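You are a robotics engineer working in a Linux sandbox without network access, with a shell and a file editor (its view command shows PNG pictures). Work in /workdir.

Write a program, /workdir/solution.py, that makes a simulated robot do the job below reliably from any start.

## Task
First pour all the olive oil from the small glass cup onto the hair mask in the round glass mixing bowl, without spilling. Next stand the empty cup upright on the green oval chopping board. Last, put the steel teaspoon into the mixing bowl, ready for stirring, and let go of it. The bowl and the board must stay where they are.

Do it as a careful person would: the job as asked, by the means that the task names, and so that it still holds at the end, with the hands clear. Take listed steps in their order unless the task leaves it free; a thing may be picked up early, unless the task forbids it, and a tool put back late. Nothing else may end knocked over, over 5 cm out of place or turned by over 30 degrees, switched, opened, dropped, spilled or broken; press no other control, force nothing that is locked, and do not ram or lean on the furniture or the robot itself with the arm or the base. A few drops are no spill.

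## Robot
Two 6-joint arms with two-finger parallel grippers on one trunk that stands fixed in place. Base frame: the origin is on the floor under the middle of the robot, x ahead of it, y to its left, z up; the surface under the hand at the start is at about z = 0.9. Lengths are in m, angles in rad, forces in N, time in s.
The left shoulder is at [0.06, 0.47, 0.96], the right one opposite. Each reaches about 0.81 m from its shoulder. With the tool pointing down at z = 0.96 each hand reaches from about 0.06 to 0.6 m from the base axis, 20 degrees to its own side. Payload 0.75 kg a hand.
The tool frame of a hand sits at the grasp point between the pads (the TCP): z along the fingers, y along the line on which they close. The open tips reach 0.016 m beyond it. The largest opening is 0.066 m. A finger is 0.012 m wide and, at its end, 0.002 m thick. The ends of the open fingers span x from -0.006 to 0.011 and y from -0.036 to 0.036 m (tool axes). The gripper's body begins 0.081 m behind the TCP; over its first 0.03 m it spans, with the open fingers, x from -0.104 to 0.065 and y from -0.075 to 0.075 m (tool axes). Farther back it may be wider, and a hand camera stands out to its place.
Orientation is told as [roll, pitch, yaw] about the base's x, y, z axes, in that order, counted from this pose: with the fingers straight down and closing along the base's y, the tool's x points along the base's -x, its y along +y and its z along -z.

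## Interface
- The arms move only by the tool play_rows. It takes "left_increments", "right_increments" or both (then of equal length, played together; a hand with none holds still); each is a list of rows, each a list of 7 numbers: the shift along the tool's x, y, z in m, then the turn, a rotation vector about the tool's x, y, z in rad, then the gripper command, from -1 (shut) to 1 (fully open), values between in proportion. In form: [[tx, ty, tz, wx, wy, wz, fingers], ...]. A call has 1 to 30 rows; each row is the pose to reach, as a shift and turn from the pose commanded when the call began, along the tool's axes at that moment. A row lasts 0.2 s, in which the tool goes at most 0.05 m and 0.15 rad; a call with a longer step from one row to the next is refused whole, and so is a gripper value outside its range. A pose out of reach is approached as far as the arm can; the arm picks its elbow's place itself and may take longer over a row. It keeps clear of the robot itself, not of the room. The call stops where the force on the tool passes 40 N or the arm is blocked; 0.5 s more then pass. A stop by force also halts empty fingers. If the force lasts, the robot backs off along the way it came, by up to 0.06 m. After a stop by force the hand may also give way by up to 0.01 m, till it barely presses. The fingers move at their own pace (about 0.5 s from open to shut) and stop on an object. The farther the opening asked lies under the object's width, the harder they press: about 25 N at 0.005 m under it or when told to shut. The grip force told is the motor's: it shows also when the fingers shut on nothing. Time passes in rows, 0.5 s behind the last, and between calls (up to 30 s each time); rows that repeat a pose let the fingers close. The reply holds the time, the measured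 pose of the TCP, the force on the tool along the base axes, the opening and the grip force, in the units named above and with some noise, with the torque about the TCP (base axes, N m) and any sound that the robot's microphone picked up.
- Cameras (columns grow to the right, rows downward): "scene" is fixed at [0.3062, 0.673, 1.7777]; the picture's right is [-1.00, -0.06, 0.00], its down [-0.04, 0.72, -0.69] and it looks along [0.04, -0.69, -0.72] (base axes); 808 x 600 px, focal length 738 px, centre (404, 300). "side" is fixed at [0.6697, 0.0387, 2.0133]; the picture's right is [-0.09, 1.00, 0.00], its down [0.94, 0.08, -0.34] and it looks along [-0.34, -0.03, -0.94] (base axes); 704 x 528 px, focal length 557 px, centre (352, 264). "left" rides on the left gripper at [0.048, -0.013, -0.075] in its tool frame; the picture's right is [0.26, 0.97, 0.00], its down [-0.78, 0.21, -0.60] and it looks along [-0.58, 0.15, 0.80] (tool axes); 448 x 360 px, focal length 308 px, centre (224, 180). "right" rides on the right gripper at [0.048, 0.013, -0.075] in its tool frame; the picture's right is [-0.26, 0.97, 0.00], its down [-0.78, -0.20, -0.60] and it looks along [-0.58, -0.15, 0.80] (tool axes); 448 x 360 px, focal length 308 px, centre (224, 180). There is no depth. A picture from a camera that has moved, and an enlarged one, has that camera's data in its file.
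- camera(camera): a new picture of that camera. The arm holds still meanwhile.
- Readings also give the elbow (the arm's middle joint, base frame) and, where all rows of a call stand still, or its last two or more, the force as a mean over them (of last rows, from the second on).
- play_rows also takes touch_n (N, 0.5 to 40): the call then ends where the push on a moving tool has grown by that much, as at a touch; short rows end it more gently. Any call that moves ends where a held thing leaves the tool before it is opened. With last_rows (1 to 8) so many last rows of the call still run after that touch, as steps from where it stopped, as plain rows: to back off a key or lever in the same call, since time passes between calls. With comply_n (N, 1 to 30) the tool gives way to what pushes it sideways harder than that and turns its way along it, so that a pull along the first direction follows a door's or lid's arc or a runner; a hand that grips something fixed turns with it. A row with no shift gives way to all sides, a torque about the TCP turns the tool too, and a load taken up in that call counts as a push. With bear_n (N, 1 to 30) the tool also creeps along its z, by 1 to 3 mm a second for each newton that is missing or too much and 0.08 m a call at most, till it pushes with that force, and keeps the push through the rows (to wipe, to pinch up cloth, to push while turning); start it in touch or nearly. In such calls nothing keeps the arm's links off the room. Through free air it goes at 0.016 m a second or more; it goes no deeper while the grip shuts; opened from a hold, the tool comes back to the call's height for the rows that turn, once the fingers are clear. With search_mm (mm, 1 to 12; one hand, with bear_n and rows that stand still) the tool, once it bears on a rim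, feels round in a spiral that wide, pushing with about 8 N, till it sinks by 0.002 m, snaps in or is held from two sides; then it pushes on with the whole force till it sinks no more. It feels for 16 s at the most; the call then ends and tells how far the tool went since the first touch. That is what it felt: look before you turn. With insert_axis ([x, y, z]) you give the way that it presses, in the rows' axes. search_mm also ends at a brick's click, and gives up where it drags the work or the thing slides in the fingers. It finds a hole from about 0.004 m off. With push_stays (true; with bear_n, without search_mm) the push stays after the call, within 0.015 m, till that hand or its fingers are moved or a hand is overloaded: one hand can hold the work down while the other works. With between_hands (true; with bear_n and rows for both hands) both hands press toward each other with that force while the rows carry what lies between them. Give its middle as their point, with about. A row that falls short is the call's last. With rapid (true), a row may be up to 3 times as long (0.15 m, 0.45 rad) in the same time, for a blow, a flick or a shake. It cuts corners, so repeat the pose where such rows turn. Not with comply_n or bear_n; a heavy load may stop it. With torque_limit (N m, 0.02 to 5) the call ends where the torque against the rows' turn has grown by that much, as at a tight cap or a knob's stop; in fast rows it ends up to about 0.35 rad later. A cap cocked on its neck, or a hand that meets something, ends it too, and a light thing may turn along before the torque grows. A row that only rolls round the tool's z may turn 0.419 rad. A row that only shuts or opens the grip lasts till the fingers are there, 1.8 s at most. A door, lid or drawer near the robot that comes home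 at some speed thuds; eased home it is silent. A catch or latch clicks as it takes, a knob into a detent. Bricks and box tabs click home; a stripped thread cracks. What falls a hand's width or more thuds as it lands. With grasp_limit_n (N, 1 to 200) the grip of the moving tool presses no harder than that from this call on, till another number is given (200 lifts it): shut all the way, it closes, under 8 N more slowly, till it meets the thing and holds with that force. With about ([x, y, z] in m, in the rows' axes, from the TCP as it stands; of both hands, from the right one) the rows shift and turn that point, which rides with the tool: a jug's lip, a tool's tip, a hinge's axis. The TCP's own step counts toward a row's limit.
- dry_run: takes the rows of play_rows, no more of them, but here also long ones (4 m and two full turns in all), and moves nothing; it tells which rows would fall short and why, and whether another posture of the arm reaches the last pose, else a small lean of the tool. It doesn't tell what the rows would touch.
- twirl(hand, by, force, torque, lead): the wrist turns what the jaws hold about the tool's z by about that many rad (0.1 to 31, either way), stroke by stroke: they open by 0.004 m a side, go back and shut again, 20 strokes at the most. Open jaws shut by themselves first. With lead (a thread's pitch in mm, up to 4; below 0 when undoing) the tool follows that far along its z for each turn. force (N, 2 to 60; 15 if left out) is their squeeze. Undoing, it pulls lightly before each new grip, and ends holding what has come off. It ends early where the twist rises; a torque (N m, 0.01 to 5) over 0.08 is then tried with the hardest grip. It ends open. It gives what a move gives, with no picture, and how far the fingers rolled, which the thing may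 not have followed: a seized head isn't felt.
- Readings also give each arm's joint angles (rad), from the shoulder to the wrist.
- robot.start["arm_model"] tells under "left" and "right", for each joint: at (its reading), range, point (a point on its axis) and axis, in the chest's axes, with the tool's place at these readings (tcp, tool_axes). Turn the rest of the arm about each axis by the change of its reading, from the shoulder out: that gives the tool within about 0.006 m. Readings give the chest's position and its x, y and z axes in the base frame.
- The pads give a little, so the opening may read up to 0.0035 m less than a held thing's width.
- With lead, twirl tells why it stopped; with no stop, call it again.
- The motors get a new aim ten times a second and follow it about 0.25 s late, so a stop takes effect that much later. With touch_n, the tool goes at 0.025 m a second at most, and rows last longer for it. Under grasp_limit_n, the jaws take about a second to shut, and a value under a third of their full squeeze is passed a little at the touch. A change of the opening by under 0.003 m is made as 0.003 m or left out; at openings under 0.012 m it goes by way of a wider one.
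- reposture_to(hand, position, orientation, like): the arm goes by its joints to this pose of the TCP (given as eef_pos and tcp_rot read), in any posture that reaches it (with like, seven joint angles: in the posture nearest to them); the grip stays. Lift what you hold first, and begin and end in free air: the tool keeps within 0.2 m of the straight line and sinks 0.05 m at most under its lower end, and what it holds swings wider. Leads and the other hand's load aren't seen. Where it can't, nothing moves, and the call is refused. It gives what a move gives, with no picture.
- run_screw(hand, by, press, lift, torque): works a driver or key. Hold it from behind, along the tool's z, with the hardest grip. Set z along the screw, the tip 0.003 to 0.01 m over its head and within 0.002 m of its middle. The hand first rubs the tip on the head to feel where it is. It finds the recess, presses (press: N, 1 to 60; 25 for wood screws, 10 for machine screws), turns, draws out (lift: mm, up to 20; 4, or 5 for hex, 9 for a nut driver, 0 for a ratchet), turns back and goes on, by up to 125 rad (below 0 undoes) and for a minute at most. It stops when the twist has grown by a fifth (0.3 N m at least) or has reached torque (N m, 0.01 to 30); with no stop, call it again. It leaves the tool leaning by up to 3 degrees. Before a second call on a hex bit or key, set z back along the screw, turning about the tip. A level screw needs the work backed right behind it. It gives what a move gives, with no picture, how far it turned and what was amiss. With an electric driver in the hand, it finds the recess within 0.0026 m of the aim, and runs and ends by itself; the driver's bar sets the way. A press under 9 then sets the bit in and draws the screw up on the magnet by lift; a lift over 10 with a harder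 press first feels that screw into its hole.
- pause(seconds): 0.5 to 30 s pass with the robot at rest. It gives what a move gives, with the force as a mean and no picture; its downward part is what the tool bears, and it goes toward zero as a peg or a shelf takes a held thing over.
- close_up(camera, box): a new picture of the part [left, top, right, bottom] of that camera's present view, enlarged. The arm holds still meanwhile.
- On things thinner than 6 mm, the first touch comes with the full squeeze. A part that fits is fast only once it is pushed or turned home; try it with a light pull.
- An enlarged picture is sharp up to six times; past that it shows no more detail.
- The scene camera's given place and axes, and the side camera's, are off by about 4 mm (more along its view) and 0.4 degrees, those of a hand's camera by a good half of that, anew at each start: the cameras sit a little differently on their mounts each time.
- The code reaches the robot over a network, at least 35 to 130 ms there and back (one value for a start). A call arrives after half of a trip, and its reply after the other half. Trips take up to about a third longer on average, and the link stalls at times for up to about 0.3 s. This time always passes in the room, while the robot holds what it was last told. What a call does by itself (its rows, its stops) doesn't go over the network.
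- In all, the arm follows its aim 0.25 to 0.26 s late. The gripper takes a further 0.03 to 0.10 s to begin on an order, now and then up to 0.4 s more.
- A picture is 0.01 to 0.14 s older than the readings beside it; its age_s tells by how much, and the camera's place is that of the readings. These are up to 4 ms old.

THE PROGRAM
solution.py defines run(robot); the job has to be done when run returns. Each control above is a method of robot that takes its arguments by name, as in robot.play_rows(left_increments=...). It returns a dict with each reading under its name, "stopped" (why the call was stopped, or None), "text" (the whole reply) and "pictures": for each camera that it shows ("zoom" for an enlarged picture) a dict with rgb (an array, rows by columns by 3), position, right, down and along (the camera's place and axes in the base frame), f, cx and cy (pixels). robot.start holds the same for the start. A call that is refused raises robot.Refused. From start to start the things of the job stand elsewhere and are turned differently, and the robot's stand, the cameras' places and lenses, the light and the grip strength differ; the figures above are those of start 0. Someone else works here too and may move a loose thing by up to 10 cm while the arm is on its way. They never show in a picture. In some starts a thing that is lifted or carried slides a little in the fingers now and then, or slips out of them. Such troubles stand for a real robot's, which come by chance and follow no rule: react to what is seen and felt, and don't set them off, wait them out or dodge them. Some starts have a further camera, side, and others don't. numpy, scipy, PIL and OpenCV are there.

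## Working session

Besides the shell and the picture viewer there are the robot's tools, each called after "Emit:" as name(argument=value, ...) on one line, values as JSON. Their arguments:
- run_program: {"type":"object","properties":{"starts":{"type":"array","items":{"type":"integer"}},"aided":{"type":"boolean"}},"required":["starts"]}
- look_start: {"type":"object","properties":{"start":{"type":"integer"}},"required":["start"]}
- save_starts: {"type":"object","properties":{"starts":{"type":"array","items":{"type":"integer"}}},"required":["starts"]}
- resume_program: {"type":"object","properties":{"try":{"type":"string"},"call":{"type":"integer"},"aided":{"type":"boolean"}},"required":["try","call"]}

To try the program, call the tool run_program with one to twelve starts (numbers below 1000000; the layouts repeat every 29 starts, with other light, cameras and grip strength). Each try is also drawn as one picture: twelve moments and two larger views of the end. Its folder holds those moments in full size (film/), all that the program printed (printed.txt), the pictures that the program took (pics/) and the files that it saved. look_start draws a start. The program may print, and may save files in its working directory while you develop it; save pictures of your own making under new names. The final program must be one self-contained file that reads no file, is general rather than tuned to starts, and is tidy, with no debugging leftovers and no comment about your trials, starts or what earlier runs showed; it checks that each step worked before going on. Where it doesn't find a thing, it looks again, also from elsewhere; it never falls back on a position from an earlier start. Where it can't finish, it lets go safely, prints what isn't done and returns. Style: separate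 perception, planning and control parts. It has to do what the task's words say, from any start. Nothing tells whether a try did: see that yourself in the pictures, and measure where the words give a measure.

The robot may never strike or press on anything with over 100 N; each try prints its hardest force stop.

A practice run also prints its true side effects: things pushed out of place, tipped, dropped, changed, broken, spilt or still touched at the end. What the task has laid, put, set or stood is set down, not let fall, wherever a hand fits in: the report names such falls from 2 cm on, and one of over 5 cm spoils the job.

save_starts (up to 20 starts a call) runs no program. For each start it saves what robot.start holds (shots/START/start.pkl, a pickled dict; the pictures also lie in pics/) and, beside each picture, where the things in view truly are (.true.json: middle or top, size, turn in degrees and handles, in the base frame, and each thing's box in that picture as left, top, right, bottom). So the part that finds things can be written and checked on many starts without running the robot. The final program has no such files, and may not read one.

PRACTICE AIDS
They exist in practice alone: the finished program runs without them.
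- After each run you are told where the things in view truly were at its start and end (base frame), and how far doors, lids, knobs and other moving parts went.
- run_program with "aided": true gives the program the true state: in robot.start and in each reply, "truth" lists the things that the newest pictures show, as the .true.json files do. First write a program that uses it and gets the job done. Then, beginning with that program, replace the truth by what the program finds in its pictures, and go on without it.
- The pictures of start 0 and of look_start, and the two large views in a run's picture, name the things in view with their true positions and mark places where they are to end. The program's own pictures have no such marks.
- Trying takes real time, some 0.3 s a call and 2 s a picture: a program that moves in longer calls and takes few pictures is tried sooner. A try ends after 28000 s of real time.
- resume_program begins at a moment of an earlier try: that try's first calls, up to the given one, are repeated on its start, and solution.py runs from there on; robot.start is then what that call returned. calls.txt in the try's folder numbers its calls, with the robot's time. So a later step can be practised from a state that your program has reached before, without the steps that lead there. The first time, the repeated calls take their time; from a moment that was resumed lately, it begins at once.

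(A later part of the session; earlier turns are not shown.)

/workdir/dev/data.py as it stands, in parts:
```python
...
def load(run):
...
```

View /workdir/dev/t.png

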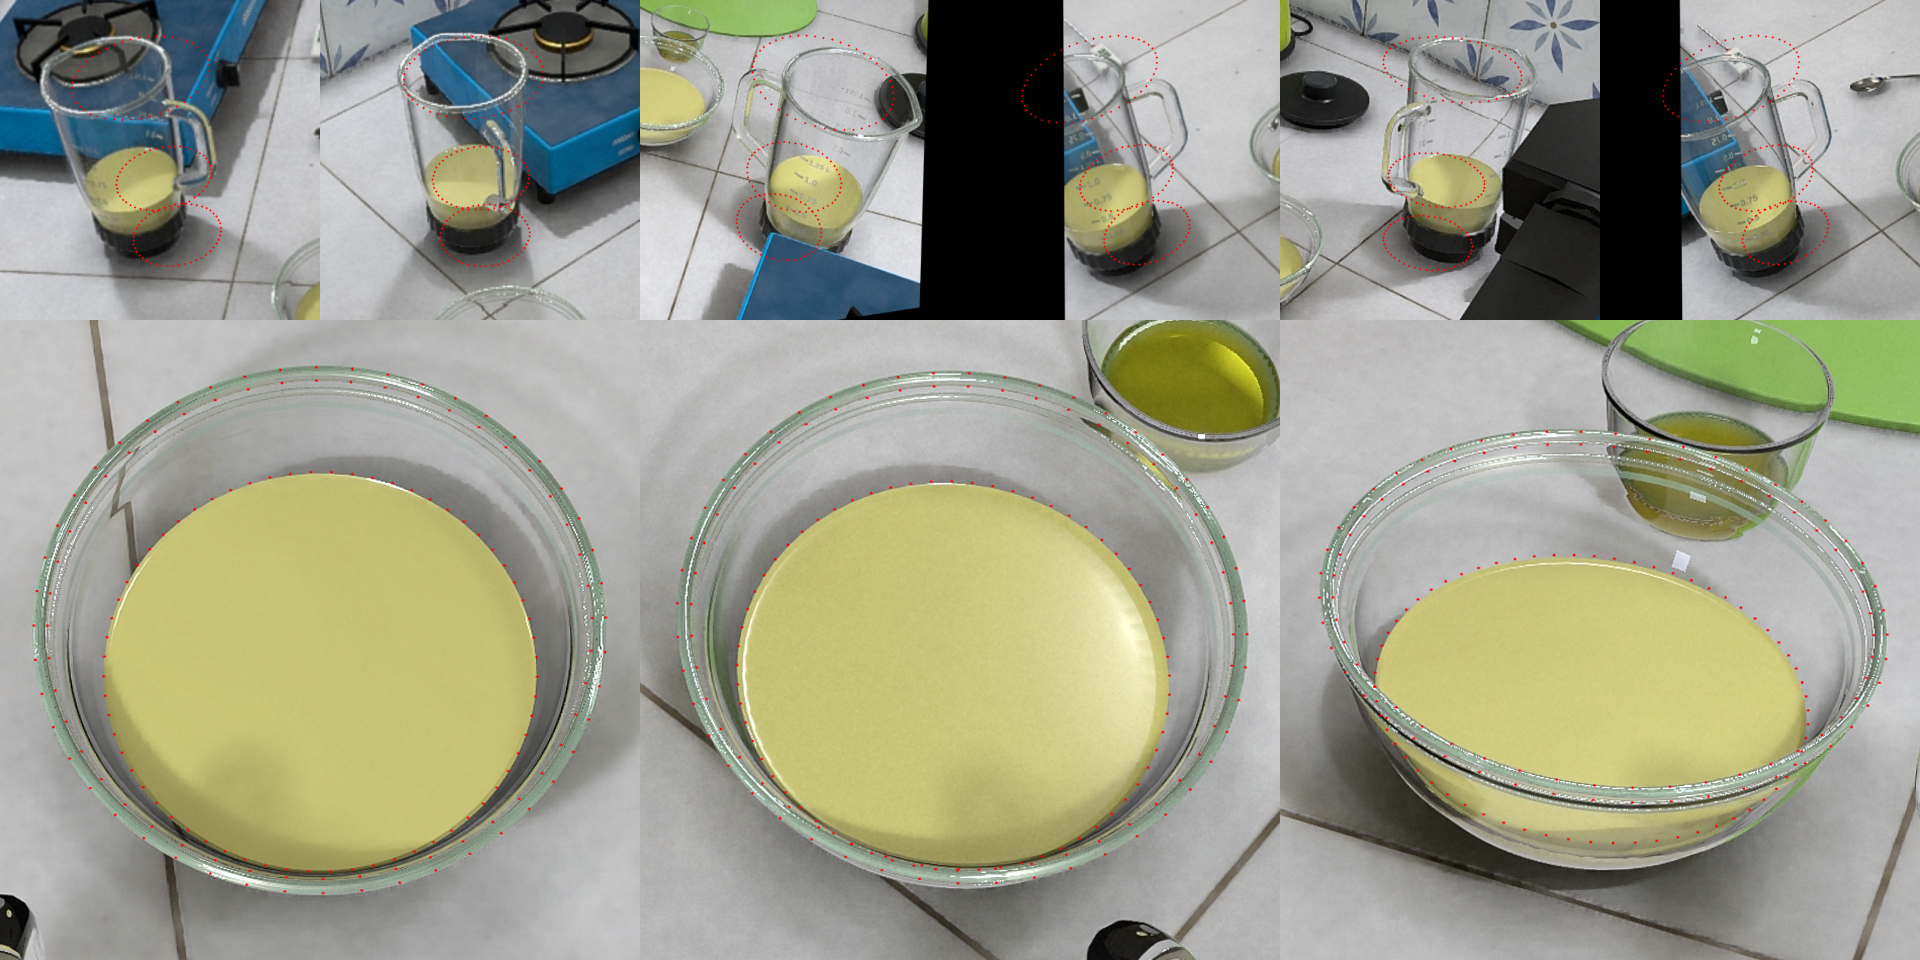

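```bash
cd /workdir; ls; ls dev; cat dev/base.py
```

```text
dev
pics
runs
shots
solution.py
start0
a.png
b.png
base.py
camerr.py
coarse.py
col.py
common.py
data.py
exp1.py
exp2.py
logger.py
m_scene_0.png
m_scene_16.png
m_side_0.png
mont.py
o1.txt
percept.py
reach.py
summ.py
t.png
t_bs.py
t_cal.py
t_coarse.py
t_cup.py
t_false.py
tile.py
view.py
from collections import namedtuple
import numpy as np
import cv2
from scipy.spatial.transform import Rotation as Rot
from scipy.optimize import least_squares

UP = np.array([0.0, 0.0, 1.0])
DOWN_AXES = np.diag([-1.0, 1.0, -1.0])


def unit(v):
    v = np.asarray(v, float)
    return v / np.linalg.norm(v)


def heading(a):
    return np.array([np.cos(a), np.sin(a), 0.0])


def turn(v):
    return Rot.from_rotvec(v).as_matrix()


def rotvec(R):
    return Rot.from_matrix(R).as_rotvec()


def pose(R, p):
    T = np.eye(4)
    T[:3, :3], T[:3, 3] = R, p
    return T


def shifted(T, d):
    return pose(T[:3, :3], T[:3, 3] + d)


def apply(T, pts):
    return np.asarray(pts) @ T[:3, :3].T + T[:3, 3]


def blend(A, B, s):
    return pose(turn(s * rotvec(B[:3, :3] @ A[:3, :3].T)) @ A[:3, :3], A[:3, 3] + s * (B[:3, 3] - A[:3, 3]))


def gap(A, B):
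    return np.linalg.norm(A[:3, 3] - B[:3, 3]), np.linalg.norm(rotvec(A[:3, :3].T @ B[:3, :3]))


class Kin:
    def __init__(self, model, chest):
        pts = np.array(model["point"]) + chest
        self.shoulder = pts[1]
        self.upper = np.linalg.norm(pts[3] - pts[1])
        self.fore = np.linalg.norm(pts[5] - pts[3])
        self.hand = np.linalg.norm(np.array(model["tcp"]) + chest - pts[5])

    def solve(self, T):
        """stretch, waist, upper elevation, fore elevation, roll, bend, twist"""
        T = np.asarray(T)
        w = T[..., :3, 3] - self.hand * T[..., :3, 2] - self.shoulder
        r = np.hypot(w[..., 0], w[..., 1]); d = np.hypot(r, w[..., 2])
        psi = np.arctan2(w[..., 1], w[..., 0])
        al = np.arctan2(w[..., 2], r) + np.arccos(np.clip((self.upper**2 + d*d - self.fore**2) / (2*self.upper*d), -1, 1))
        be = np.arctan2(w[..., 2] - self.upper*np.sin(al), r - self.upper*np.cos(al))
        fx = np.stack([np.cos(psi)*np.cos(be), np.sin(psi)*np.cos(be), np.sin(be)], -1)
        fy = np.stack([-np.sin(psi), np.cos(psi), 0*psi], -1)
        fz = np.cross(fx, fy)
        dot = lambda a, b: (a*b).sum(-1)
        tx, ty, tz = T[..., :3, 0], T[..., :3, 1], T[..., :3, 2]
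        bend = np.arccos(np.clip(dot(fx, tz), -1, 1))
        roll = np.arctan2(dot(fy, tz), -dot(fz, tz))
        twist = np.arctan2(dot(fx, ty), -dot(fx, tx))
        return np.stack([d, psi, al, be, roll, bend, twist], -1)


class Arm:
    def __init__(self, robot, side):
        self.robot, self.side = robot, side
        self.kin = Kin(robot.start["arm_model"][side], np.array(robot.start["chest position"]))
        self.last = robot.start
        self.cmd = self.read()
        self.grip = 1.0

    def read(self):
        R = Rot.from_euler("xyz", self.last[self.side + "_tcp_rot"]).as_matrix() @ DOWN_AXES
        return pose(R, self.last[self.side + "_eef_pos"])

    def width(self):
        return self.last[self.side + "_grip_width"]

    def follow(self, poses, grips=None, **opt):
        grips = [self.grip] * len(poses) if grips is None else grips
        for i in range(0, len(poses), 30):
            back = np.linalg.inv(self.cmd)
            rows = []
            for T, g in zip(poses[i:i+30], grips[i:i+30]):
                D = back @ T
                rows.append([*map(float, D[:3, 3]), *map(float, rotvec(D[:3, :3])), float(g)])
            self.last = self.robot.play_rows(**{self.side + "_increments": rows}, **opt)
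            self.grip = rows[-1][6]
            if self.last["stopped"]:
                self.cmd = self.read()
                return self.last["stopped"]
            self.cmd = poses[i:i+30][-1]
        return None

    def line(self, A, B, speed=0.15, rate=0.5):
        d, a = gap(A, B)
        n = max(1, int(np.ceil(max(d / speed, a / rate) * 1.5 / 0.2)))
        s = np.arange(1, n + 1) / n
        return [blend(A, B, k) for k in s * s * (3 - 2 * s)]

    def move(self, T, speed=0.15, rate=0.5, **opt):
        return self.follow(self.line(self.cmd, T, speed, rate), **opt)

    def settle(self, T, tol=0.002, n=3):
        for _ in range(n):
            M = self.read()
            d, a = gap(M, T)
            if d < tol and a < 0.025:
                break
            self.move(pose(T[:3, :3] @ M[:3, :3].T @ self.cmd[:3, :3], self.cmd[:3, 3] + T[:3, 3] - M[:3, 3]))

    def fingers(self, width, rows=3, **opt):
        g = float(np.clip(2 * width / 0.066 - 1, -1, 1))
        return self.follow([self.cmd] * rows, [g] * rows, **opt)


def cup_grasp(foot, azim, tilt, slope=0.2, depth=0.008, radius=0.036):
    h = heading(azim); u = np.cross(UP, h)
    n = np.cos(slope) * u - np.sin(slope) * UP
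    w = np.sin(slope) * u + np.cos(slope) * UP
    z = -np.cos(tilt) * w + np.sin(tilt) * h
    return pose(np.column_stack([np.cross(n, z), n, z]), foot + radius * u + (0.051 - depth) * UP)
```

```bash
cd /workdir; cat dev/percept.py; cat dev/coarse.py
```

```text
TABLE_Z = 0.9
CUP_HEIGHT, CUP_RIM = 0.051, 0.0381
BOWL_HEIGHT, BOWL_RIM = 0.071, 0.0818
MASK_LEVEL, MASK_RADIUS = 0.035, 0.0655
BOARD_AXES = (0.1715, 0.124)
SPOON_X = [-0.070, -0.067, -0.058, -0.040, -0.020, 0.0, 0.018, 0.024, 0.028, 0.035, 0.045, 0.055, 0.064, 0.070]
SPOON_HALF = [0.0015, 0.004, 0.0045, 0.004, 0.0033, 0.0026, 0.0021, 0.003, 0.009, 0.0132, 0.0145, 0.013, 0.009, 0.002]
SPOON_Z = [0.0025, 0.002, 0.0012, 0.003, 0.0068, 0.0105, 0.013, 0.012, 0.011, 0.0105, 0.0105, 0.0105, 0.0105, 0.0105]


def ramp(x, low, high):
    return np.clip((x - low) / (high - low), 0, 1)


def blur(image, sigma):
    return cv2.GaussianBlur(image, (0, 0), sigma)


def disc(radius):
    n = 2 * int(radius) + 1
    return cv2.getStructuringElement(cv2.MORPH_ELLIPSE, (n, n))


class View:
    """One picture with its camera; colours are given relative to the counter's own."""

    def __init__(self, pic, white=None):
        self.origin = np.array(pic["position"], float)
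        self.axes = Rot.from_matrix(np.array([pic["right"], pic["down"], pic["along"]]).T).as_matrix()
        self.f, self.mid = pic["f"], np.array([pic["cx"] - 0.5, pic["cy"] - 0.5])
        self.rgb = np.asarray(pic["rgb"], np.float32)
        self.white = self._counter_colour() if white is None else white
        self.rgb = self.rgb / self.white

    def project(self, pts):
        d = (np.asarray(pts) - self.origin) @ self.axes
        return self.mid + self.f * d[..., :2] / np.maximum(d[..., 2:], 1e-3)

    def depth(self, pts):
        return (np.asarray(pts) - self.origin) @ self.axes[:, 2]

    def colours(self, pts):
        uv = self.project(pts).astype(np.float32)
        return cv2.remap(self.rgb, uv[..., 0], uv[..., 1], cv2.INTER_LINEAR)

    def plan(self, low, high, z, step):
        xs, ys = np.arange(low[0], high[0], step), np.arange(low[1], high[1], step)
        pts = np.stack(np.broadcast_arrays(xs[:, None], ys[None, :], z), -1)
        return self.colours(pts), pts

    def facing(self, point, half, step):
        """The same picture as from a camera aimed at the point, with step metres a pixel there."""
        along = unit(point - self.origin)
        right = unit(np.cross(self.axes[:, 1], along))
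        down = np.cross(along, right)
        n = int(half / step)
        span = np.arange(-n, n + 1) * step
        rgb = self.colours(point + span[None, :, None] * right + span[:, None, None] * down)
        return View({"position": self.origin, "right": right, "down": down, "along": along, "rgb": rgb,
                     "f": np.linalg.norm(point - self.origin) / step, "cx": n + 0.5, "cy": n + 0.5}, np.float32(1))

    def _counter_colour(self):
        px = self.plan((0.2, -0.7), (0.8, 0.7), TABLE_Z, 0.004)[0].reshape(-1, 3)
        px = px[(px.min(1) > 0.68 * px.max(1)) & (px.min(1) > 50)]
        if len(px) < 50:
            return np.full(3, np.percentile(self.rgb, 75), np.float32)
        return np.median(px[px.sum(1) >= np.percentile(px.sum(1), 30)], axis=0)


def hidden(rgb, size):
    """Where the picture ends or shows something large and dark, as the robot is."""
    dark = cv2.morphologyEx((rgb.max(-1) < 0.42).astype(np.uint8), cv2.MORPH_OPEN, disc(size))
    return cv2.dilate(dark | (rgb.max(-1) == 0).astype(np.uint8), disc(3)) > 0


def edge_maps(rgb, unseen, bins=8):
    """For each direction, how sharply the picture changes along it."""
    smooth = blur(np.sqrt(rgb), 0.8)
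    gx, gy = cv2.Sobel(smooth, -1, 1, 0) / 8, cv2.Sobel(smooth, -1, 0, 1) / 8
    maps = []
    for a in np.arange(bins) * np.pi / bins:
        c, s = np.float32(np.cos(a)), np.float32(np.sin(a))
        edge = np.maximum(np.abs(c * gx + s * gy) - 0.7 * np.abs(c * gy - s * gx), 0).max(-1)
        maps.append(np.where(unseen, 0, edge / (edge + 0.012)).astype(np.float32))
    return maps


def ring(radius, z, eye=None, half_width=0.0, n=48):
    """Edge points and tangents of a circle, or of both sides of a round bead as the eye sees it."""
    a = np.arange(n) * 2 * np.pi / n
    out = np.column_stack([np.cos(a), np.sin(a), 0 * a])
    pts, tangents = radius * out + z * UP, np.cross(UP, out)
    if eye is None:
        return pts, tangents
    side = np.cross(tangents, pts - eye)
    side *= half_width / np.linalg.norm(side, axis=1, keepdims=True)
    return np.vstack([pts + side, pts - side]), np.vstack([tangents, tangents])


def cup_outline(eye):
    return ring(CUP_RIM, CUP_HEIGHT - 0.0012, eye, 0.0012)


def bowl_outline(eye):
    parts = ring(BOWL_RIM, BOWL_HEIGHT - 0.002, eye, 0.002), ring(MASK_RADIUS, MASK_LEVEL, n=64)
    return tuple(np.vstack(p) for p in zip(*parts))


def spoon_outline(eye=None):
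    side = np.column_stack([SPOON_X, SPOON_HALF, SPOON_Z])
    loop = np.vstack([side, side[::-1] * [1, -1, 1], side[:1]])
    way = np.concatenate([[0], np.cumsum(np.linalg.norm(np.diff(loop, axis=0), axis=1))])
    at = lambda s: np.column_stack([np.interp(s % way[-1], way, loop[:, k]) for k in range(3)])
    s = np.linspace(0, way[-1], 110, endpoint=False)
    return at(s), (at(s + 0.001) - at(s - 0.001)) / 0.002


Fit = namedtuple("Fit", "pose score seen")


def fit_outline(view, outline, guess, spread, step):
    """The pose near the guess in which the outline lies best on the picture's edges.

    spread: how far off the guess may be in x, y, z and about x, y, z; step: metres a pixel to work at."""
    pts, tangents = outline(apply(np.linalg.inv(guess), view.origin))
    pts, tangents = apply(guess, pts), tangents @ guess[:3, :3].T
    spread, middle = np.asarray(spread, float), pts.mean(0)
    arms = pts - middle
    patch = view.facing(middle, 1.25 * np.linalg.norm(arms, axis=1).max() + 3 * spread[:3].max(), step)
    unseen = hidden(patch.rgb, 7)
    maps = edge_maps(patch.rgb, unseen)
    size, uv = len(unseen), patch.project(pts)
    normals = (patch.project(pts + 1e-4 * tangents) - uv) @ [[0, 1], [-1, 0]]
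    normals /= np.linalg.norm(normals, axis=1, keepdims=True)
    rows = size * (np.round(np.arctan2(normals[:, 1], normals[:, 0]) / np.pi * len(maps)) % len(maps))

    def pixels(x):
        moved = middle + x[:, None, :3] + arms @ turn(x[:, 3:]).transpose(0, 2, 1)
        return np.clip(patch.project(moved), 0, size - 1).astype(np.float32)

    def match(x, stack):
        uv = pixels(x)
        return cv2.remap(stack, uv[..., 0], uv[..., 1] + rows.astype(np.float32), cv2.INTER_LINEAR).mean(1)

    def merit(x, stack):
        return match(x, stack) - 0.0015 * ((x / spread) ** 2).sum(1)

    jacobian = ((pixels(np.eye(6) * 1e-3) - uv) * normals).sum(-1) / 1e-3
    rng = np.random.default_rng(0)
    x = rng.normal(size=(8000, 6)) * spread
    for sigma, keep in ((3.0, 80), (1.5, 40), (0.7, 15)):
        stack = np.vstack([np.where(unseen, 0, blur(m, sigma) - blur(m, sigma + 4)) for m in maps])
        x = x[np.argsort(-merit(x, stack))[:keep]]
        for scale in (1.0, 1.0, 0.7, 0.7, 0.5, 0.4, 0.3, 0.2):
            shape = np.linalg.inv(jacobian @ jacobian.T / len(pts) / sigma ** 2 + np.diag(2 / spread ** 2))
            tries = x[:, None] + scale * rng.normal(size=(keep, 24, 6)) @ np.linalg.cholesky(shape).T
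            tries[:, 0] = x
            x = tries[np.arange(keep), merit(tries.reshape(-1, 6), stack).reshape(keep, -1).argmax(1)]
    best = x[merit(x, stack).argmax()]
    u, v = np.round(pixels(best[None])[0]).astype(int).T
    seen, R = 1 - unseen[v, u].mean(), turn(best[3:])
    found = pose(R @ guess[:3, :3], middle + best[:3] + R @ (guess[:3, 3] - middle))
    return Fit(found, float(match(best[None], stack)[0] / max(seen, 0.25)), seen)


WORK_LOW, WORK_HIGH = (0.1, -0.75), (0.85, 0.7)


def hues(rgb):
    green = np.maximum(rgb[..., 1], 1e-3)
    return rgb[..., 0] / green, rgb[..., 2] / green


def mask_colour(rgb):
    red, blue = hues(rgb)
    yellow = ramp(blue, 0.9, 0.78) * ramp(red, 0.88, 0.95) * ramp(blue, 0.3, 0.45)
    return np.maximum(yellow, 0.65 * ramp(rgb[..., 1], 1.12, 1.25))


def oil_colour(rgb):
    red, blue = hues(rgb)
    return ramp(blue, 0.85, 0.7) * ramp(red, 0.86, 0.93) * np.maximum(ramp(blue, 0.5, 0.4), 0.8 * ramp(rgb[..., 1], 0.9, 0.8))


def board_colour(rgb):
    red, blue = hues(rgb)
    return ramp(red, 0.93, 0.87) * ramp(blue, 0.92, 0.82)


def steel_colour(rgb):
    grey = np.clip(rgb.mean(-1) * 160, 0, 255).astype(np.uint8)
    ground = cv2.medianBlur(grey, 45).astype(np.float32) + 1
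    rough = cv2.morphologyEx(grey, cv2.MORPH_GRADIENT, disc(1)) / ground
    return np.maximum(ramp(np.abs(grey / ground - 1), 0.06, 0.25), ramp(rough, 0.12, 0.35))


def oval(a, b):
    return lambda x, y: np.hypot(x / a, y / b) < 1


def spoon_shape(x, y):
    return (np.abs(x) < SPOON_X[-1]) & (np.abs(y) < np.interp(x, SPOON_X, SPOON_HALF) + 0.001)


Kind = namedtuple("Kind", "name colour shape radius level border yaws grid outline step")
CUP = Kind("cup", oil_colour, oval(0.028, 0.028), 0.04, 0.014, (0.006, 0.02), [0.0], 0.003, cup_outline, 0.0007)
BOWL = Kind("bowl", mask_colour, oval(0.064, 0.064), 0.085, MASK_LEVEL, (0.006, 0.02), [0.0], 0.004, bowl_outline, 0.0012)
BOARD = Kind("board", board_colour, oval(*BOARD_AXES), 0.172, 0.005, (0.005, 0.04), np.arange(12) * np.pi / 12, 0.005, None, None)
SPOON = Kind("spoon", steel_colour, spoon_shape, 0.072, 0.007, (0.005, 0.018), np.arange(72) * np.pi / 36, 0.0015, spoon_outline, 0.0007)


def candidates(view, kind, low=WORK_LOW, high=WORK_HIGH, count=3):
    """The places on the counter whose colours are most like the thing's, best first, as (likeness, pose)."""
    margin = kind.radius + kind.border[1]
    rgb, pts = view.plan(np.subtract(low, margin), np.add(high, margin), TABLE_Z + kind.level, kind.grid)
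    unseen = hidden(rgb, 0.012 / kind.grid)
    colour = kind.colour(rgb)
    inner = np.where(unseen, 0.3, colour).astype(np.float32)
    outer = np.where(unseen, 0.3, colour).astype(np.float32)
    n = int(margin / kind.grid)
    x, y = np.mgrid[-n:n + 1, -n:n + 1] * kind.grid
    scores = []
    for a in kind.yaws:
        body = kind.shape(np.cos(a) * x + np.sin(a) * y, np.cos(a) * y - np.sin(a) * x)
        away = cv2.distanceTransform((~body).astype(np.uint8), cv2.DIST_L2, 5) * kind.grid
        around = (away > kind.border[0]) & (away < kind.border[1])
        stencil = (body / body.sum() - around / around.sum()).astype(np.float32)
        scores.append(cv2.matchTemplate(inner, stencil, cv2.TM_CCORR))
    score, yaw, pts = np.max(scores, 0), np.argmax(scores, 0), pts[n:-n, n:-n]
    found = []
    for _ in range(count):
        i = np.unravel_index(score.argmax(), score.shape)
        found.append((float(score[i]), pose(turn(kind.yaws[yaw[i]] * UP), [*pts[i][:2], TABLE_Z])))
        score[np.linalg.norm(pts - pts[i], axis=-1) < kind.radius] = -1
    return found
```

```bash
cd /workdir; cat dev/logger.py dev/data.py dev/common.py dev/tile.py; cat dev/exp1.py dev/exp2.py
```

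```text
import pickle
np.set_printoptions(precision=4, suppress=True, linewidth=200)
class Logged:
    def __init__(self, robot):
        self._r = robot; self.start = robot.start; self.Refused = robot.Refused; self.log = []
        self._add("start", {}, robot.start)
    def _add(self, name, kw, r):
        e = {k: v for k, v in r.items() if k not in ("pictures", "text")}
        e["pictures"] = {c: {k: v for k, v in p.items() if k != "rgb"} for c, p in r["pictures"].items()}
        e["call"], e["kw"], e["text"] = name, kw, r["text"]
        self.log.append(e)
        pickle.dump(self.log, open("log.pkl", "wb"))
    def __getattr__(self, name):
        def f(**kw):
            r = getattr(self._r, name)(**kw); self._add(name, kw, r); return r
        return f
def truth(r, name):
    for t in r.get("truth", []):
        if t["name"] == name: return t
def zoom_at(robot, cam, X, half):
    p = robot.start["pictures"][cam]; d = np.array(X) - p["position"]; z = d @ p["along"]
    u, v, h = p["cx"] + p["f"] * d @ p["right"] / z, p["cy"] + p["f"] * d @ p["down"] / z, half * p["f"] / z
    H, W = p["rgb"].shape[:2]
    return robot.close_up(camera=cam, box=[int(max(0, u - h)), int(max(0, v - h * .75)), int(min(W, u + h)), int(min(H, v + h * .75))])
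import pickle,glob,os,json,cv2,numpy as np
def load(run):
    L=pickle.load(open(f'{run}/log.pkl','rb'))
    files=sorted(f for f in glob.glob(f'{run}/pics/*.png') if not os.path.basename(f).startswith('000_'))
    k=0; last=L[0]
    for i,e in enumerate(L):
        if 'left_eef_pos' in e: last=e
        e['reading']=last; e['i']=i
        for c,p in e['pictures'].items():
            if i==0: f=f'{run}/pics/000_{c}.png'
            else:
                f=files[k]; k+=1
                assert f.endswith(c+'.png'),(f,c)
            p['file']=f; p['rgb']=cv2.imread(f)[:,:,::-1].copy()
    return L
def grid(ims,cols,w,out='dev/t.png',labels=None,ar=0.8):
    o=[]
    for j,im in enumerate(ims):
        if im.ndim==2: im=np.dstack([im]*3)
        h=int(w*ar); s=min(w/im.shape[1],h/im.shape[0]); im=cv2.resize(np.ascontiguousarray(im),None,fx=s,fy=s,interpolation=cv2.INTER_AREA if s<1 else cv2.INTER_CUBIC)
        c=np.zeros((h,w,3),np.uint8); c[:im.shape[0],:im.shape[1]]=np.clip(im[:h,:w,::-1],0,255)
        if labels: cv2.putText(c,str(labels[j]),(4,14),0,0.45,(0,0,255),1)
        o.append(c)
    while len(o)%cols: o.append(o[0]*0)
    cv2.imwrite(out,np.vstack([np.hstack(o[i:i+cols]) for i in range(0,len(o),cols)]))
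import sys,pickle,json; sys.path.insert(0,'dev')
from data import *
def shot(s):
    d=pickle.load(open(f'shots/{s}/start.pkl','rb'))
    g={t['name']:t for t in json.load(open(f'shots/{s}/pics/000_scene.true.json'))['things']}
    return d,g
def spoon_truth(t):
    s=np.array(t['centre']);hd=np.array(t['handles'][0]);ya=np.radians(t['yaw'])
    if np.array([np.cos(ya),np.sin(ya),0])@(s-hd)<0: ya+=np.pi
    return s,ya
np.set_printoptions(precision=3,suppress=True,linewidth=200)
def draw(v,outline,T,half=None,step=None):
    p,_=outline(apply(np.linalg.inv(T),v.origin)); p=apply(T,p)
    w=v.facing(p.mean(0),half,step) if half else v
    im=np.clip(w.rgb*190,0,255).astype(np.uint8).copy()
    for u in w.project(p): cv2.circle(im,(int(u[0]*16),int(u[1]*16)),10,(255,0,0),-1,cv2.LINE_AA,4)
    return im
import sys,cv2,numpy as np
out=sys.argv[1]; cols=int(sys.argv[2]); w=int(sys.argv[3])
ims=[]
for f in sys.argv[4:]:
    im=cv2.imread(f); h=int(w*0.78)
    s=min(w/im.shape[1],h/im.shape[0]); im=cv2.resize(im,None,fx=s,fy=s,interpolation=cv2.INTER_AREA if s<1 else cv2.INTER_CUBIC)
    c=np.zeros((h,w,3),np.uint8); c[:im.shape[0],:im.shape[1]]=im[:h,:w]
    p=f.split('/'); cv2.putText(c,(p[1][:16] if len(p)>2 else '')+' '+p[-1][:-4],(4,14),0,0.45,(0,0,255),1); ims.append(c)
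while len(ims)%cols: ims.append(ims[0]*0)
cv2.imwrite(out,np.vstack([np.hstack(ims[i:i+cols]) for i in range(0,len(ims),cols)]))
def run(robot):
    robot = Logged(robot)
    L = Arm(robot, "left")
    def rep(tag):
        M = L.read(); r = L.last
        print(tag, len(robot.log) - 1, "t", r["t"], "err", M[:3, 3] - L.cmd[:3, 3], np.degrees(rotvec(M[:3, :3] @ L.cmd[:3, :3].T)).round(1), "F", r["left_contact_force"], "w", L.width(), r["left_gripper_force"], r["stopped"], "cup", {k: v for k, v in (truth(r, "small glass cup") or {}).items() if k not in ("name", "size")})
    c = np.array(truth(robot.start, "small glass cup")["centre"]); c[2] = .9
    b = np.array(truth(robot.start, "glass mixing bowl")["centre"]); b[2] = .9
    board = np.array(truth(robot.start, "green chopping board")["top"])
    az = np.arctan2(*(c - L.kin.shoulder)[1::-1])
    G = cup_grasp(c, az, np.radians(35))
    L.grip = 0.3
    for back, up in [(0.10, 0.06), (0.08, 0.02), (0.04, 0.01), (0.0, 0.0)]:
        T = shifted(G, -back * G[:3, 2] + up * UP)
        L.move(T, speed=0.15 if back > .05 else 0.05); rep("move"); L.settle(T); print("  resid", L.read()[:3, 3] - T[:3, 3]); rep("settled")
        robot.camera(camera="left")
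    zoom_at(robot, "scene", c + UP * .04, .09); zoom_at(robot, "side", c + UP * .04, .09)
    L.fingers(0, 5); rep("closed")
    robot.camera(camera="left"); zoom_at(robot, "scene", c + UP * .04, .09)
    inhand = np.linalg.inv(pose(turn(az * UP), c)) @ L.read()
    L.move(shifted(L.cmd, UP * .11), speed=.08); rep("lifted")
    robot.camera(camera="left"); zoom_at(robot, "scene", c + UP * .15, .09)
    az2 = np.arctan2(*(b - L.kin.shoulder)[1::-1]) - 0.35
    def pour(th):
        R = turn(az2 * UP) @ turn([th, 0, 0])
        lip = b + UP * np.interp(th, [0, .7, 1.5], [.16, .135, .11]) + 0.02 * heading(az2 + np.pi / 2)
        return pose(R, lip - R @ [0, -.039, .051]) @ inhand
    L.move(pour(0), speed=.1); rep("over")
    th0 = 0
    for th in np.radians([35, 55, 70, 85, 105]):
        L.follow([pour(t) for t in np.linspace(th0, th, 8)[1:]]); rep("tilt %.0f" % np.degrees(th)); th0 = th
        robot.camera(camera="left"); zoom_at(robot, "scene", b + UP * .09, .14)
    robot.pause(seconds=3); robot.camera(camera="left"); zoom_at(robot, "scene", b + UP * .09, .14)
    L.follow([pour(t) for t in np.linspace(th0, 0, 20)[1:]]); rep("back")
    az3 = np.arctan2(*(board - L.kin.shoulder)[1::-1]) - 0.4
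    P = pose(turn(az3 * UP), board) @ inhand
    L.move(shifted(P, UP * .11)); L.move(shifted(P, UP * .02)); L.settle(shifted(P, UP * .02)); rep("above"); robot.camera(camera="left")
    L.move(shifted(L.cmd, -UP * .035), speed=.03, touch_n=3); rep("touch"); print(L.last["text"], L.read()[:3, 3] - P[:3, 3])
    L.fingers(0.03, 4); rep("open"); robot.camera(camera="left")
    L.move(shifted(L.cmd, -L.cmd[:3, 2] * .06 + UP * .02), speed=.06); rep("away"); robot.camera(camera="left")
def view_pose(target, azim, pitch, dist, off=0.42, flip=False):
    h = heading(azim); y = np.cross(UP, h); z = -np.cos(pitch) * UP + np.sin(pitch) * h
    if flip: y = -y
    R = np.column_stack([np.cross(y, z), y, z])
    return pose(R, target - R @ np.array([0.048 - dist * np.sin(off), 0, -0.075 + dist * np.cos(off)]))
def run(robot):
    robot = Logged(robot)
    L = Arm(robot, "left"); Rr = Arm(robot, "right")
    def go(A, T, tag, speed=.2):
        q = A.kin.solve(T)
        if q[0] > .595: print(tag, "skip", q[0]); return
        A.move(T, speed=speed, rate=.7)
        if "out of reach" in A.last["text"]: print("OOR"); A.cmd = A.read()
        A.settle(T, tol=.003, n=1)
        robot.camera(camera=A.side); robot.log[-1]["tag"] = tag
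        print(tag, len(robot.log) - 1, q.round(2), (A.read()[:3, 3] - T[:3, 3]).round(4))
    c = np.array(truth(robot.start, "small glass cup")["centre"]); c[2] = .9
    b = np.array(truth(robot.start, "glass mixing bowl")["centre"]); b[2] = .9
    sp = truth(robot.start, "teaspoon"); s = np.array(sp["centre"]); hd = np.array(sp["handles"][0])
    for X, half in [(c + UP * .03, .09), (b + UP * .05, .14), (s, .12)]:
        zoom_at(robot, "scene", X, half); robot.log[-1]["tag"] = "zoom"
    home = L.cmd
    az = np.arctan2(*(c - L.kin.shoulder)[1::-1])
    G = cup_grasp(c, az, np.radians(30))
    go(L, view_pose(c + UP * .04, az, .35, .30), "cup_far")
    go(L, view_pose(c + UP * .04, az, .30, .19), "cup_steep")
    go(L, pose(G[:3, :3], c + UP * .045 - G[:3, :3] @ [-.02, -.01, .085]), "cup_look")
    go(L, shifted(G, -.045 * G[:3, 2] + .01 * G[:3, 0] + UP * .005), "cup_near", .08)
    go(L, shifted(G, UP * .12 - .06 * heading(az)), "cup_up")
    az = np.arctan2(*(b - L.kin.shoulder)[1::-1])
    go(L, view_pose(b + UP * .06, az, .45, .28), "bowl_left")
    L.move(home, speed=.25)
    az = np.arctan2(*(s - Rr.kin.shoulder)[1::-1])
    go(Rr, view_pose(s, az, .1, .28), "spoon_far")
    ya = np.radians(sp["yaw"]); ya += np.pi * (heading(ya) @ (s - hd) < 0)
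    tw = (ya + np.pi - az + np.pi) % (2 * np.pi) - np.pi; tw = np.clip(tw, -2.8, 2.8)
    mid = view_pose(s, az + tw / 2, 0, .25); Rr.move(pose(mid[:3, :3], s + UP * .15), speed=.2, rate=.7)
    go(Rr, view_pose(s, az + tw, 0, .22), "spoon_look")
    go(Rr, pose(Rr.cmd[:3, :3], hd + UP * .065), "spoon_near", .1)
    Rr.move(pose(Rr.cmd[:3, :3], s + UP * .17)); Rr.move(pose(mid[:3, :3], s + UP * .18), speed=.2, rate=.7)
    az = np.arctan2(*(b - Rr.kin.shoulder)[1::-1])
    go(Rr, view_pose(b + UP * .06, az, .35, .28), "bowl_right")
    go(Rr, view_pose(b + UP * .06, az, .7, .24, .35), "bowl_right2")
    robot.pause(seconds=.5)
```

View /workdir/start0/pics/000_scene.png

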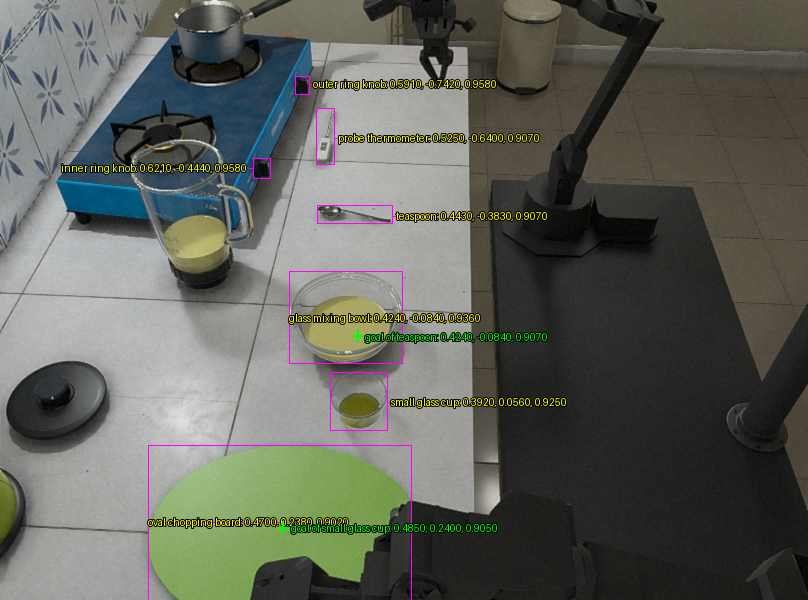

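```bash
cd /workdir; ls runs; ls runs/004_start5 runs/004_start5/pics; cat shots/0/pics/000_scene.true.json | head -c 3000; python3 -c "
import pickle
d=pickle.load(open('shots/0/start.pkl','rb'))
print(d['arm_model']); print(d.keys())"
```

```text
003_start3
004_start5
005_start0
005_start1
005_start12
005_start15
005_start2
005_start4
005_start6
005_start8
runs/004_start5:
calls.txt
film
film.png
log.pkl
pics
printed.txt
solution.py

runs/004_start5/pics:
000_left.json
000_left.png
000_right.json
000_right.png
000_scene.json
000_scene.png
000_side.json
000_side.png
005_left.json
005_left.png
008_left.json
008_left.png
012_left.json
012_left.png
015_left.json
015_left.png
016_zoom.json
016_zoom.png
017_zoom.json
017_zoom.png
020_left.json
020_left.png
021_zoom.json
021_zoom.png
023_left.json
023_left.png
024_zoom.json
024_zoom.png
028_left.json
028_left.png
029_zoom.json
029_zoom.png
031_left.json
031_left.png
032_zoom.json
032_zoom.png
035_left.json
035_left.png
036_zoom.json
036_zoom.png
038_left.json
038_left.png
039_zoom.json
039_zoom.png
041_left.json
041_left.png
042_zoom.json
042_zoom.png
045_left.json
045_left.png
046_zoom.json
046_zoom.png
055_left.json
055_left.png
058_left.json
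058_left.png
061_left.json
061_left.png
{"time_s": 0.0, "things": [{"name": "small glass cup", "centre": [0.392, 0.056, 0.925], "size": [0.079, 0.077, 0.051], "yaw": -1.0, "tilt": 0, "foot_top_z": [0.9, 0.951], "box": [330, 372, 387, 430]}, {"name": "glass mixing bowl", "centre": [0.424, -0.084, 0.936], "size": [0.168, 0.166, 0.071], "yaw": 3.0, "tilt": 0, "foot_top_z": [0.9, 0.971], "box": [289, 271, 402, 363]}, {"name": "green chopping board", "top": [0.485, 0.24, 0.905], "size": [0.18, 0.16], "yaw": 0.0}, {"name": "teaspoon", "centre": [0.443, -0.383, 0.907], "size": [0.14, 0.029, 0.014], "yaw": -7.0, "tilt": 0, "foot_top_z": [0.9, 0.914], "handles": [[0.424, -0.381, 0.907]], "box": [317, 205, 392, 223]}, {"name": "probe thermometer", "centre": [0.525, -0.64, 0.907], "size": [0.196, 0.024, 0.015], "yaw": -90.0, "tilt": 0, "foot_top_z": [0.9, 0.915], "box": [316, 108, 334, 164]}, {"name": "piece of avocado", "centre": [0.571, 0.516, 0.917], "size": [0.044, 0.027, 0.021], "yaw": -150.0, "tilt": 0, "foot_top_z": [0.906, 0.927]}, {"name": "piece of avocado", "centre": [0.565, 0.563, 0.915], "size": [0.048, 0.035, 0.018], "yaw": -70.0, "tilt": 0, "foot_top_z": [0.906, 0.924]}, {"name": "inner ring knob", "centre": [0.621, -0.444, 0.958], "handles": [[0.614, -0.443, 0.958]], "moves": "turns", "axis": [-0.99, 0.1, 0.0], "pivot": [0.63, -0.444, 0.958], "now": 0.0, "shut_open": [0.0, 150.0], "box": [253, 158, 270, 178]}, {"name": "oval chopping board", "centre": [0.47, 0.238, 0.902], "size": [0.343, 0.248, 0.005], "yaw": 0.0, "tilt": 0, "foot_top_z": [0.9, 0.905], "box": [148, 445, 411, 600]}, {"name": "piece of avocado", "centre": [0.605, 0.545, 0.917], "size": [0.042, 0.028, 0.022], "yaw": -15.0, "tilt": 0, "foot_top_z": [0.906, 0.929]}, {"name": "side plate", "centre": [0.6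, 0.54, 0.91], "size": [0.2, 0.197, 0.02], "yaw": -90.0, "tilt": 0, "foot_top_z": [0.9, 0.92]}, {"name": "piece of avocado", "centre": [0.622, 0.505, 0.917], "size": [0.042, 0.032, 0.022], "yaw": 60.0, "tilt": 0, "foot_top_z": [0.906, 0.928]}, {"name": "piece of avocado", "centre": [0.614, 0.583, 0.919], "size": [0.032, 0.032, 0.025], "yaw": 140.0, "tilt": 0, "foot_top_z": [0.906, 0.931]}, {"name": "piece of avocado", "centre": [0.646, 0.535, 0.917], "size": [0.039, 0.028, 0.021], "yaw": -80.0, "tilt": 0, "foot_top_z": [0.906, 0.927]}, {"name": "outer ring knob", "centre": [0.591, -0.742, 0.958], "handles": [[0.584, -0.741, 0.958]], "moves": "turns", "axis": [-0.99, 0.1, 0.0], "pivot": [0.6, -0.743, 0.958], "now": 0.0, "shut_open": [0.0, 150.0], "box": [295, 76, 309, 94]}, {"name": "slice of banana", "centre": [0.585, 0.713, 0.915], "size": [0.028, 0.032, 0.018], "yaw": -11.0, "tilt": 0, "foot_top_z": [0.906, 0.924]}]}{'left': {'at': [-0.00052, -0.33685, 0.0, 1.58528, 0.00035, 1.90084, 0.00209], 'range': [[-3.05433, 3.05433], [-1.81514, 1.22173], [0.0, 0.0], [0.03491, 3.10669], [-3.05433, 3.05433], [-1.8326, 2.19911], [-3.05433, 3.05433]], 'point': [[0.06, 0.47, -0.0481], [0.06, 0.47, 0.0], [0.06, 0.47, 0.0], [0.0171, 0.47, 0.3028], [0.2068, 0.4701, 0.3662], [0.3016, 0.4701, 0.3978], [0.3008, 0.4701, 0.2931]], 'axis': [[0.0, 0.0, -1.0], [-0.0006, 1.0, 0.0], [0.0, 0.0, 0.0], [-0.0006, 1.0, 0.0], [-0.9485, -0.0005, -0.3167], [-0.0004, 1.0, -0.0004], [0.0077, 0.0004, 1.0]], 'slides': [False, False, False, False, False, False, False], 'tcp': [0.3002, 0.4701, 0.1981], 'tool_axes': [[-1.0, -0.0033, 0.0069], [-0.0033, 1.0, -0.0003], [-0.0069, -0.0004, -1.0]]}, 'right': {'at': [-0.00209, -0.33493, 0.0, 1.58406, 0.0014, 1.90154, -0.00157], 'range': [[-3.05433, 3.05433], [-1.81514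, 1.22173], [0.0, 0.0], [0.03491, 3.10669], [-3.05433, 3.05433], [-1.8326, 2.19911], [-3.05433, 3.05433]], 'point': [[0.06, -0.47, -0.048], [0.06, -0.47, 0.0], [0.06, -0.47, 0.0], [0.0176, -0.4699, 0.3029], [0.2074, -0.4703, 0.3661], [0.3022, -0.4705, 0.3978], [0.3013, -0.4704, 0.293]], 'axis': [[0.0, 0.0, 1.0], [0.0021, 1.0, 0.0], [0.0, 0.0, 0.0], [0.0021, 1.0, 0.0], [0.9487, -0.002, 0.3162], [0.0016, 1.0, 0.0013], [-0.009, 0.0013, -1.0]], 'slides': [False, False, False, False, False, False, False], 'tcp': [0.3005, -0.4702, 0.198], 'tool_axes': [[-1.0, 0.0009, 0.0082], [0.0009, 1.0, 0.0013], [-0.0082, 0.0013, -1.0]]}}
dict_keys(['stopped', 'text', 't', 'left_eef_pos', 'left_tcp_rot', 'left_contact_force', 'left_torque', 'left_grip_width', 'left_gripper_force', 'left_joint angles', 'left_elbow', 'right_eef_pos', 'right_tcp_rot', 'right_contact_force', 'right_torque', 'right_grip_width', 'right_gripper_force', 'right_joint angles', 'right_elbow', 'chest position', 'chest axes', 'pictures', 'arm_model'])
```

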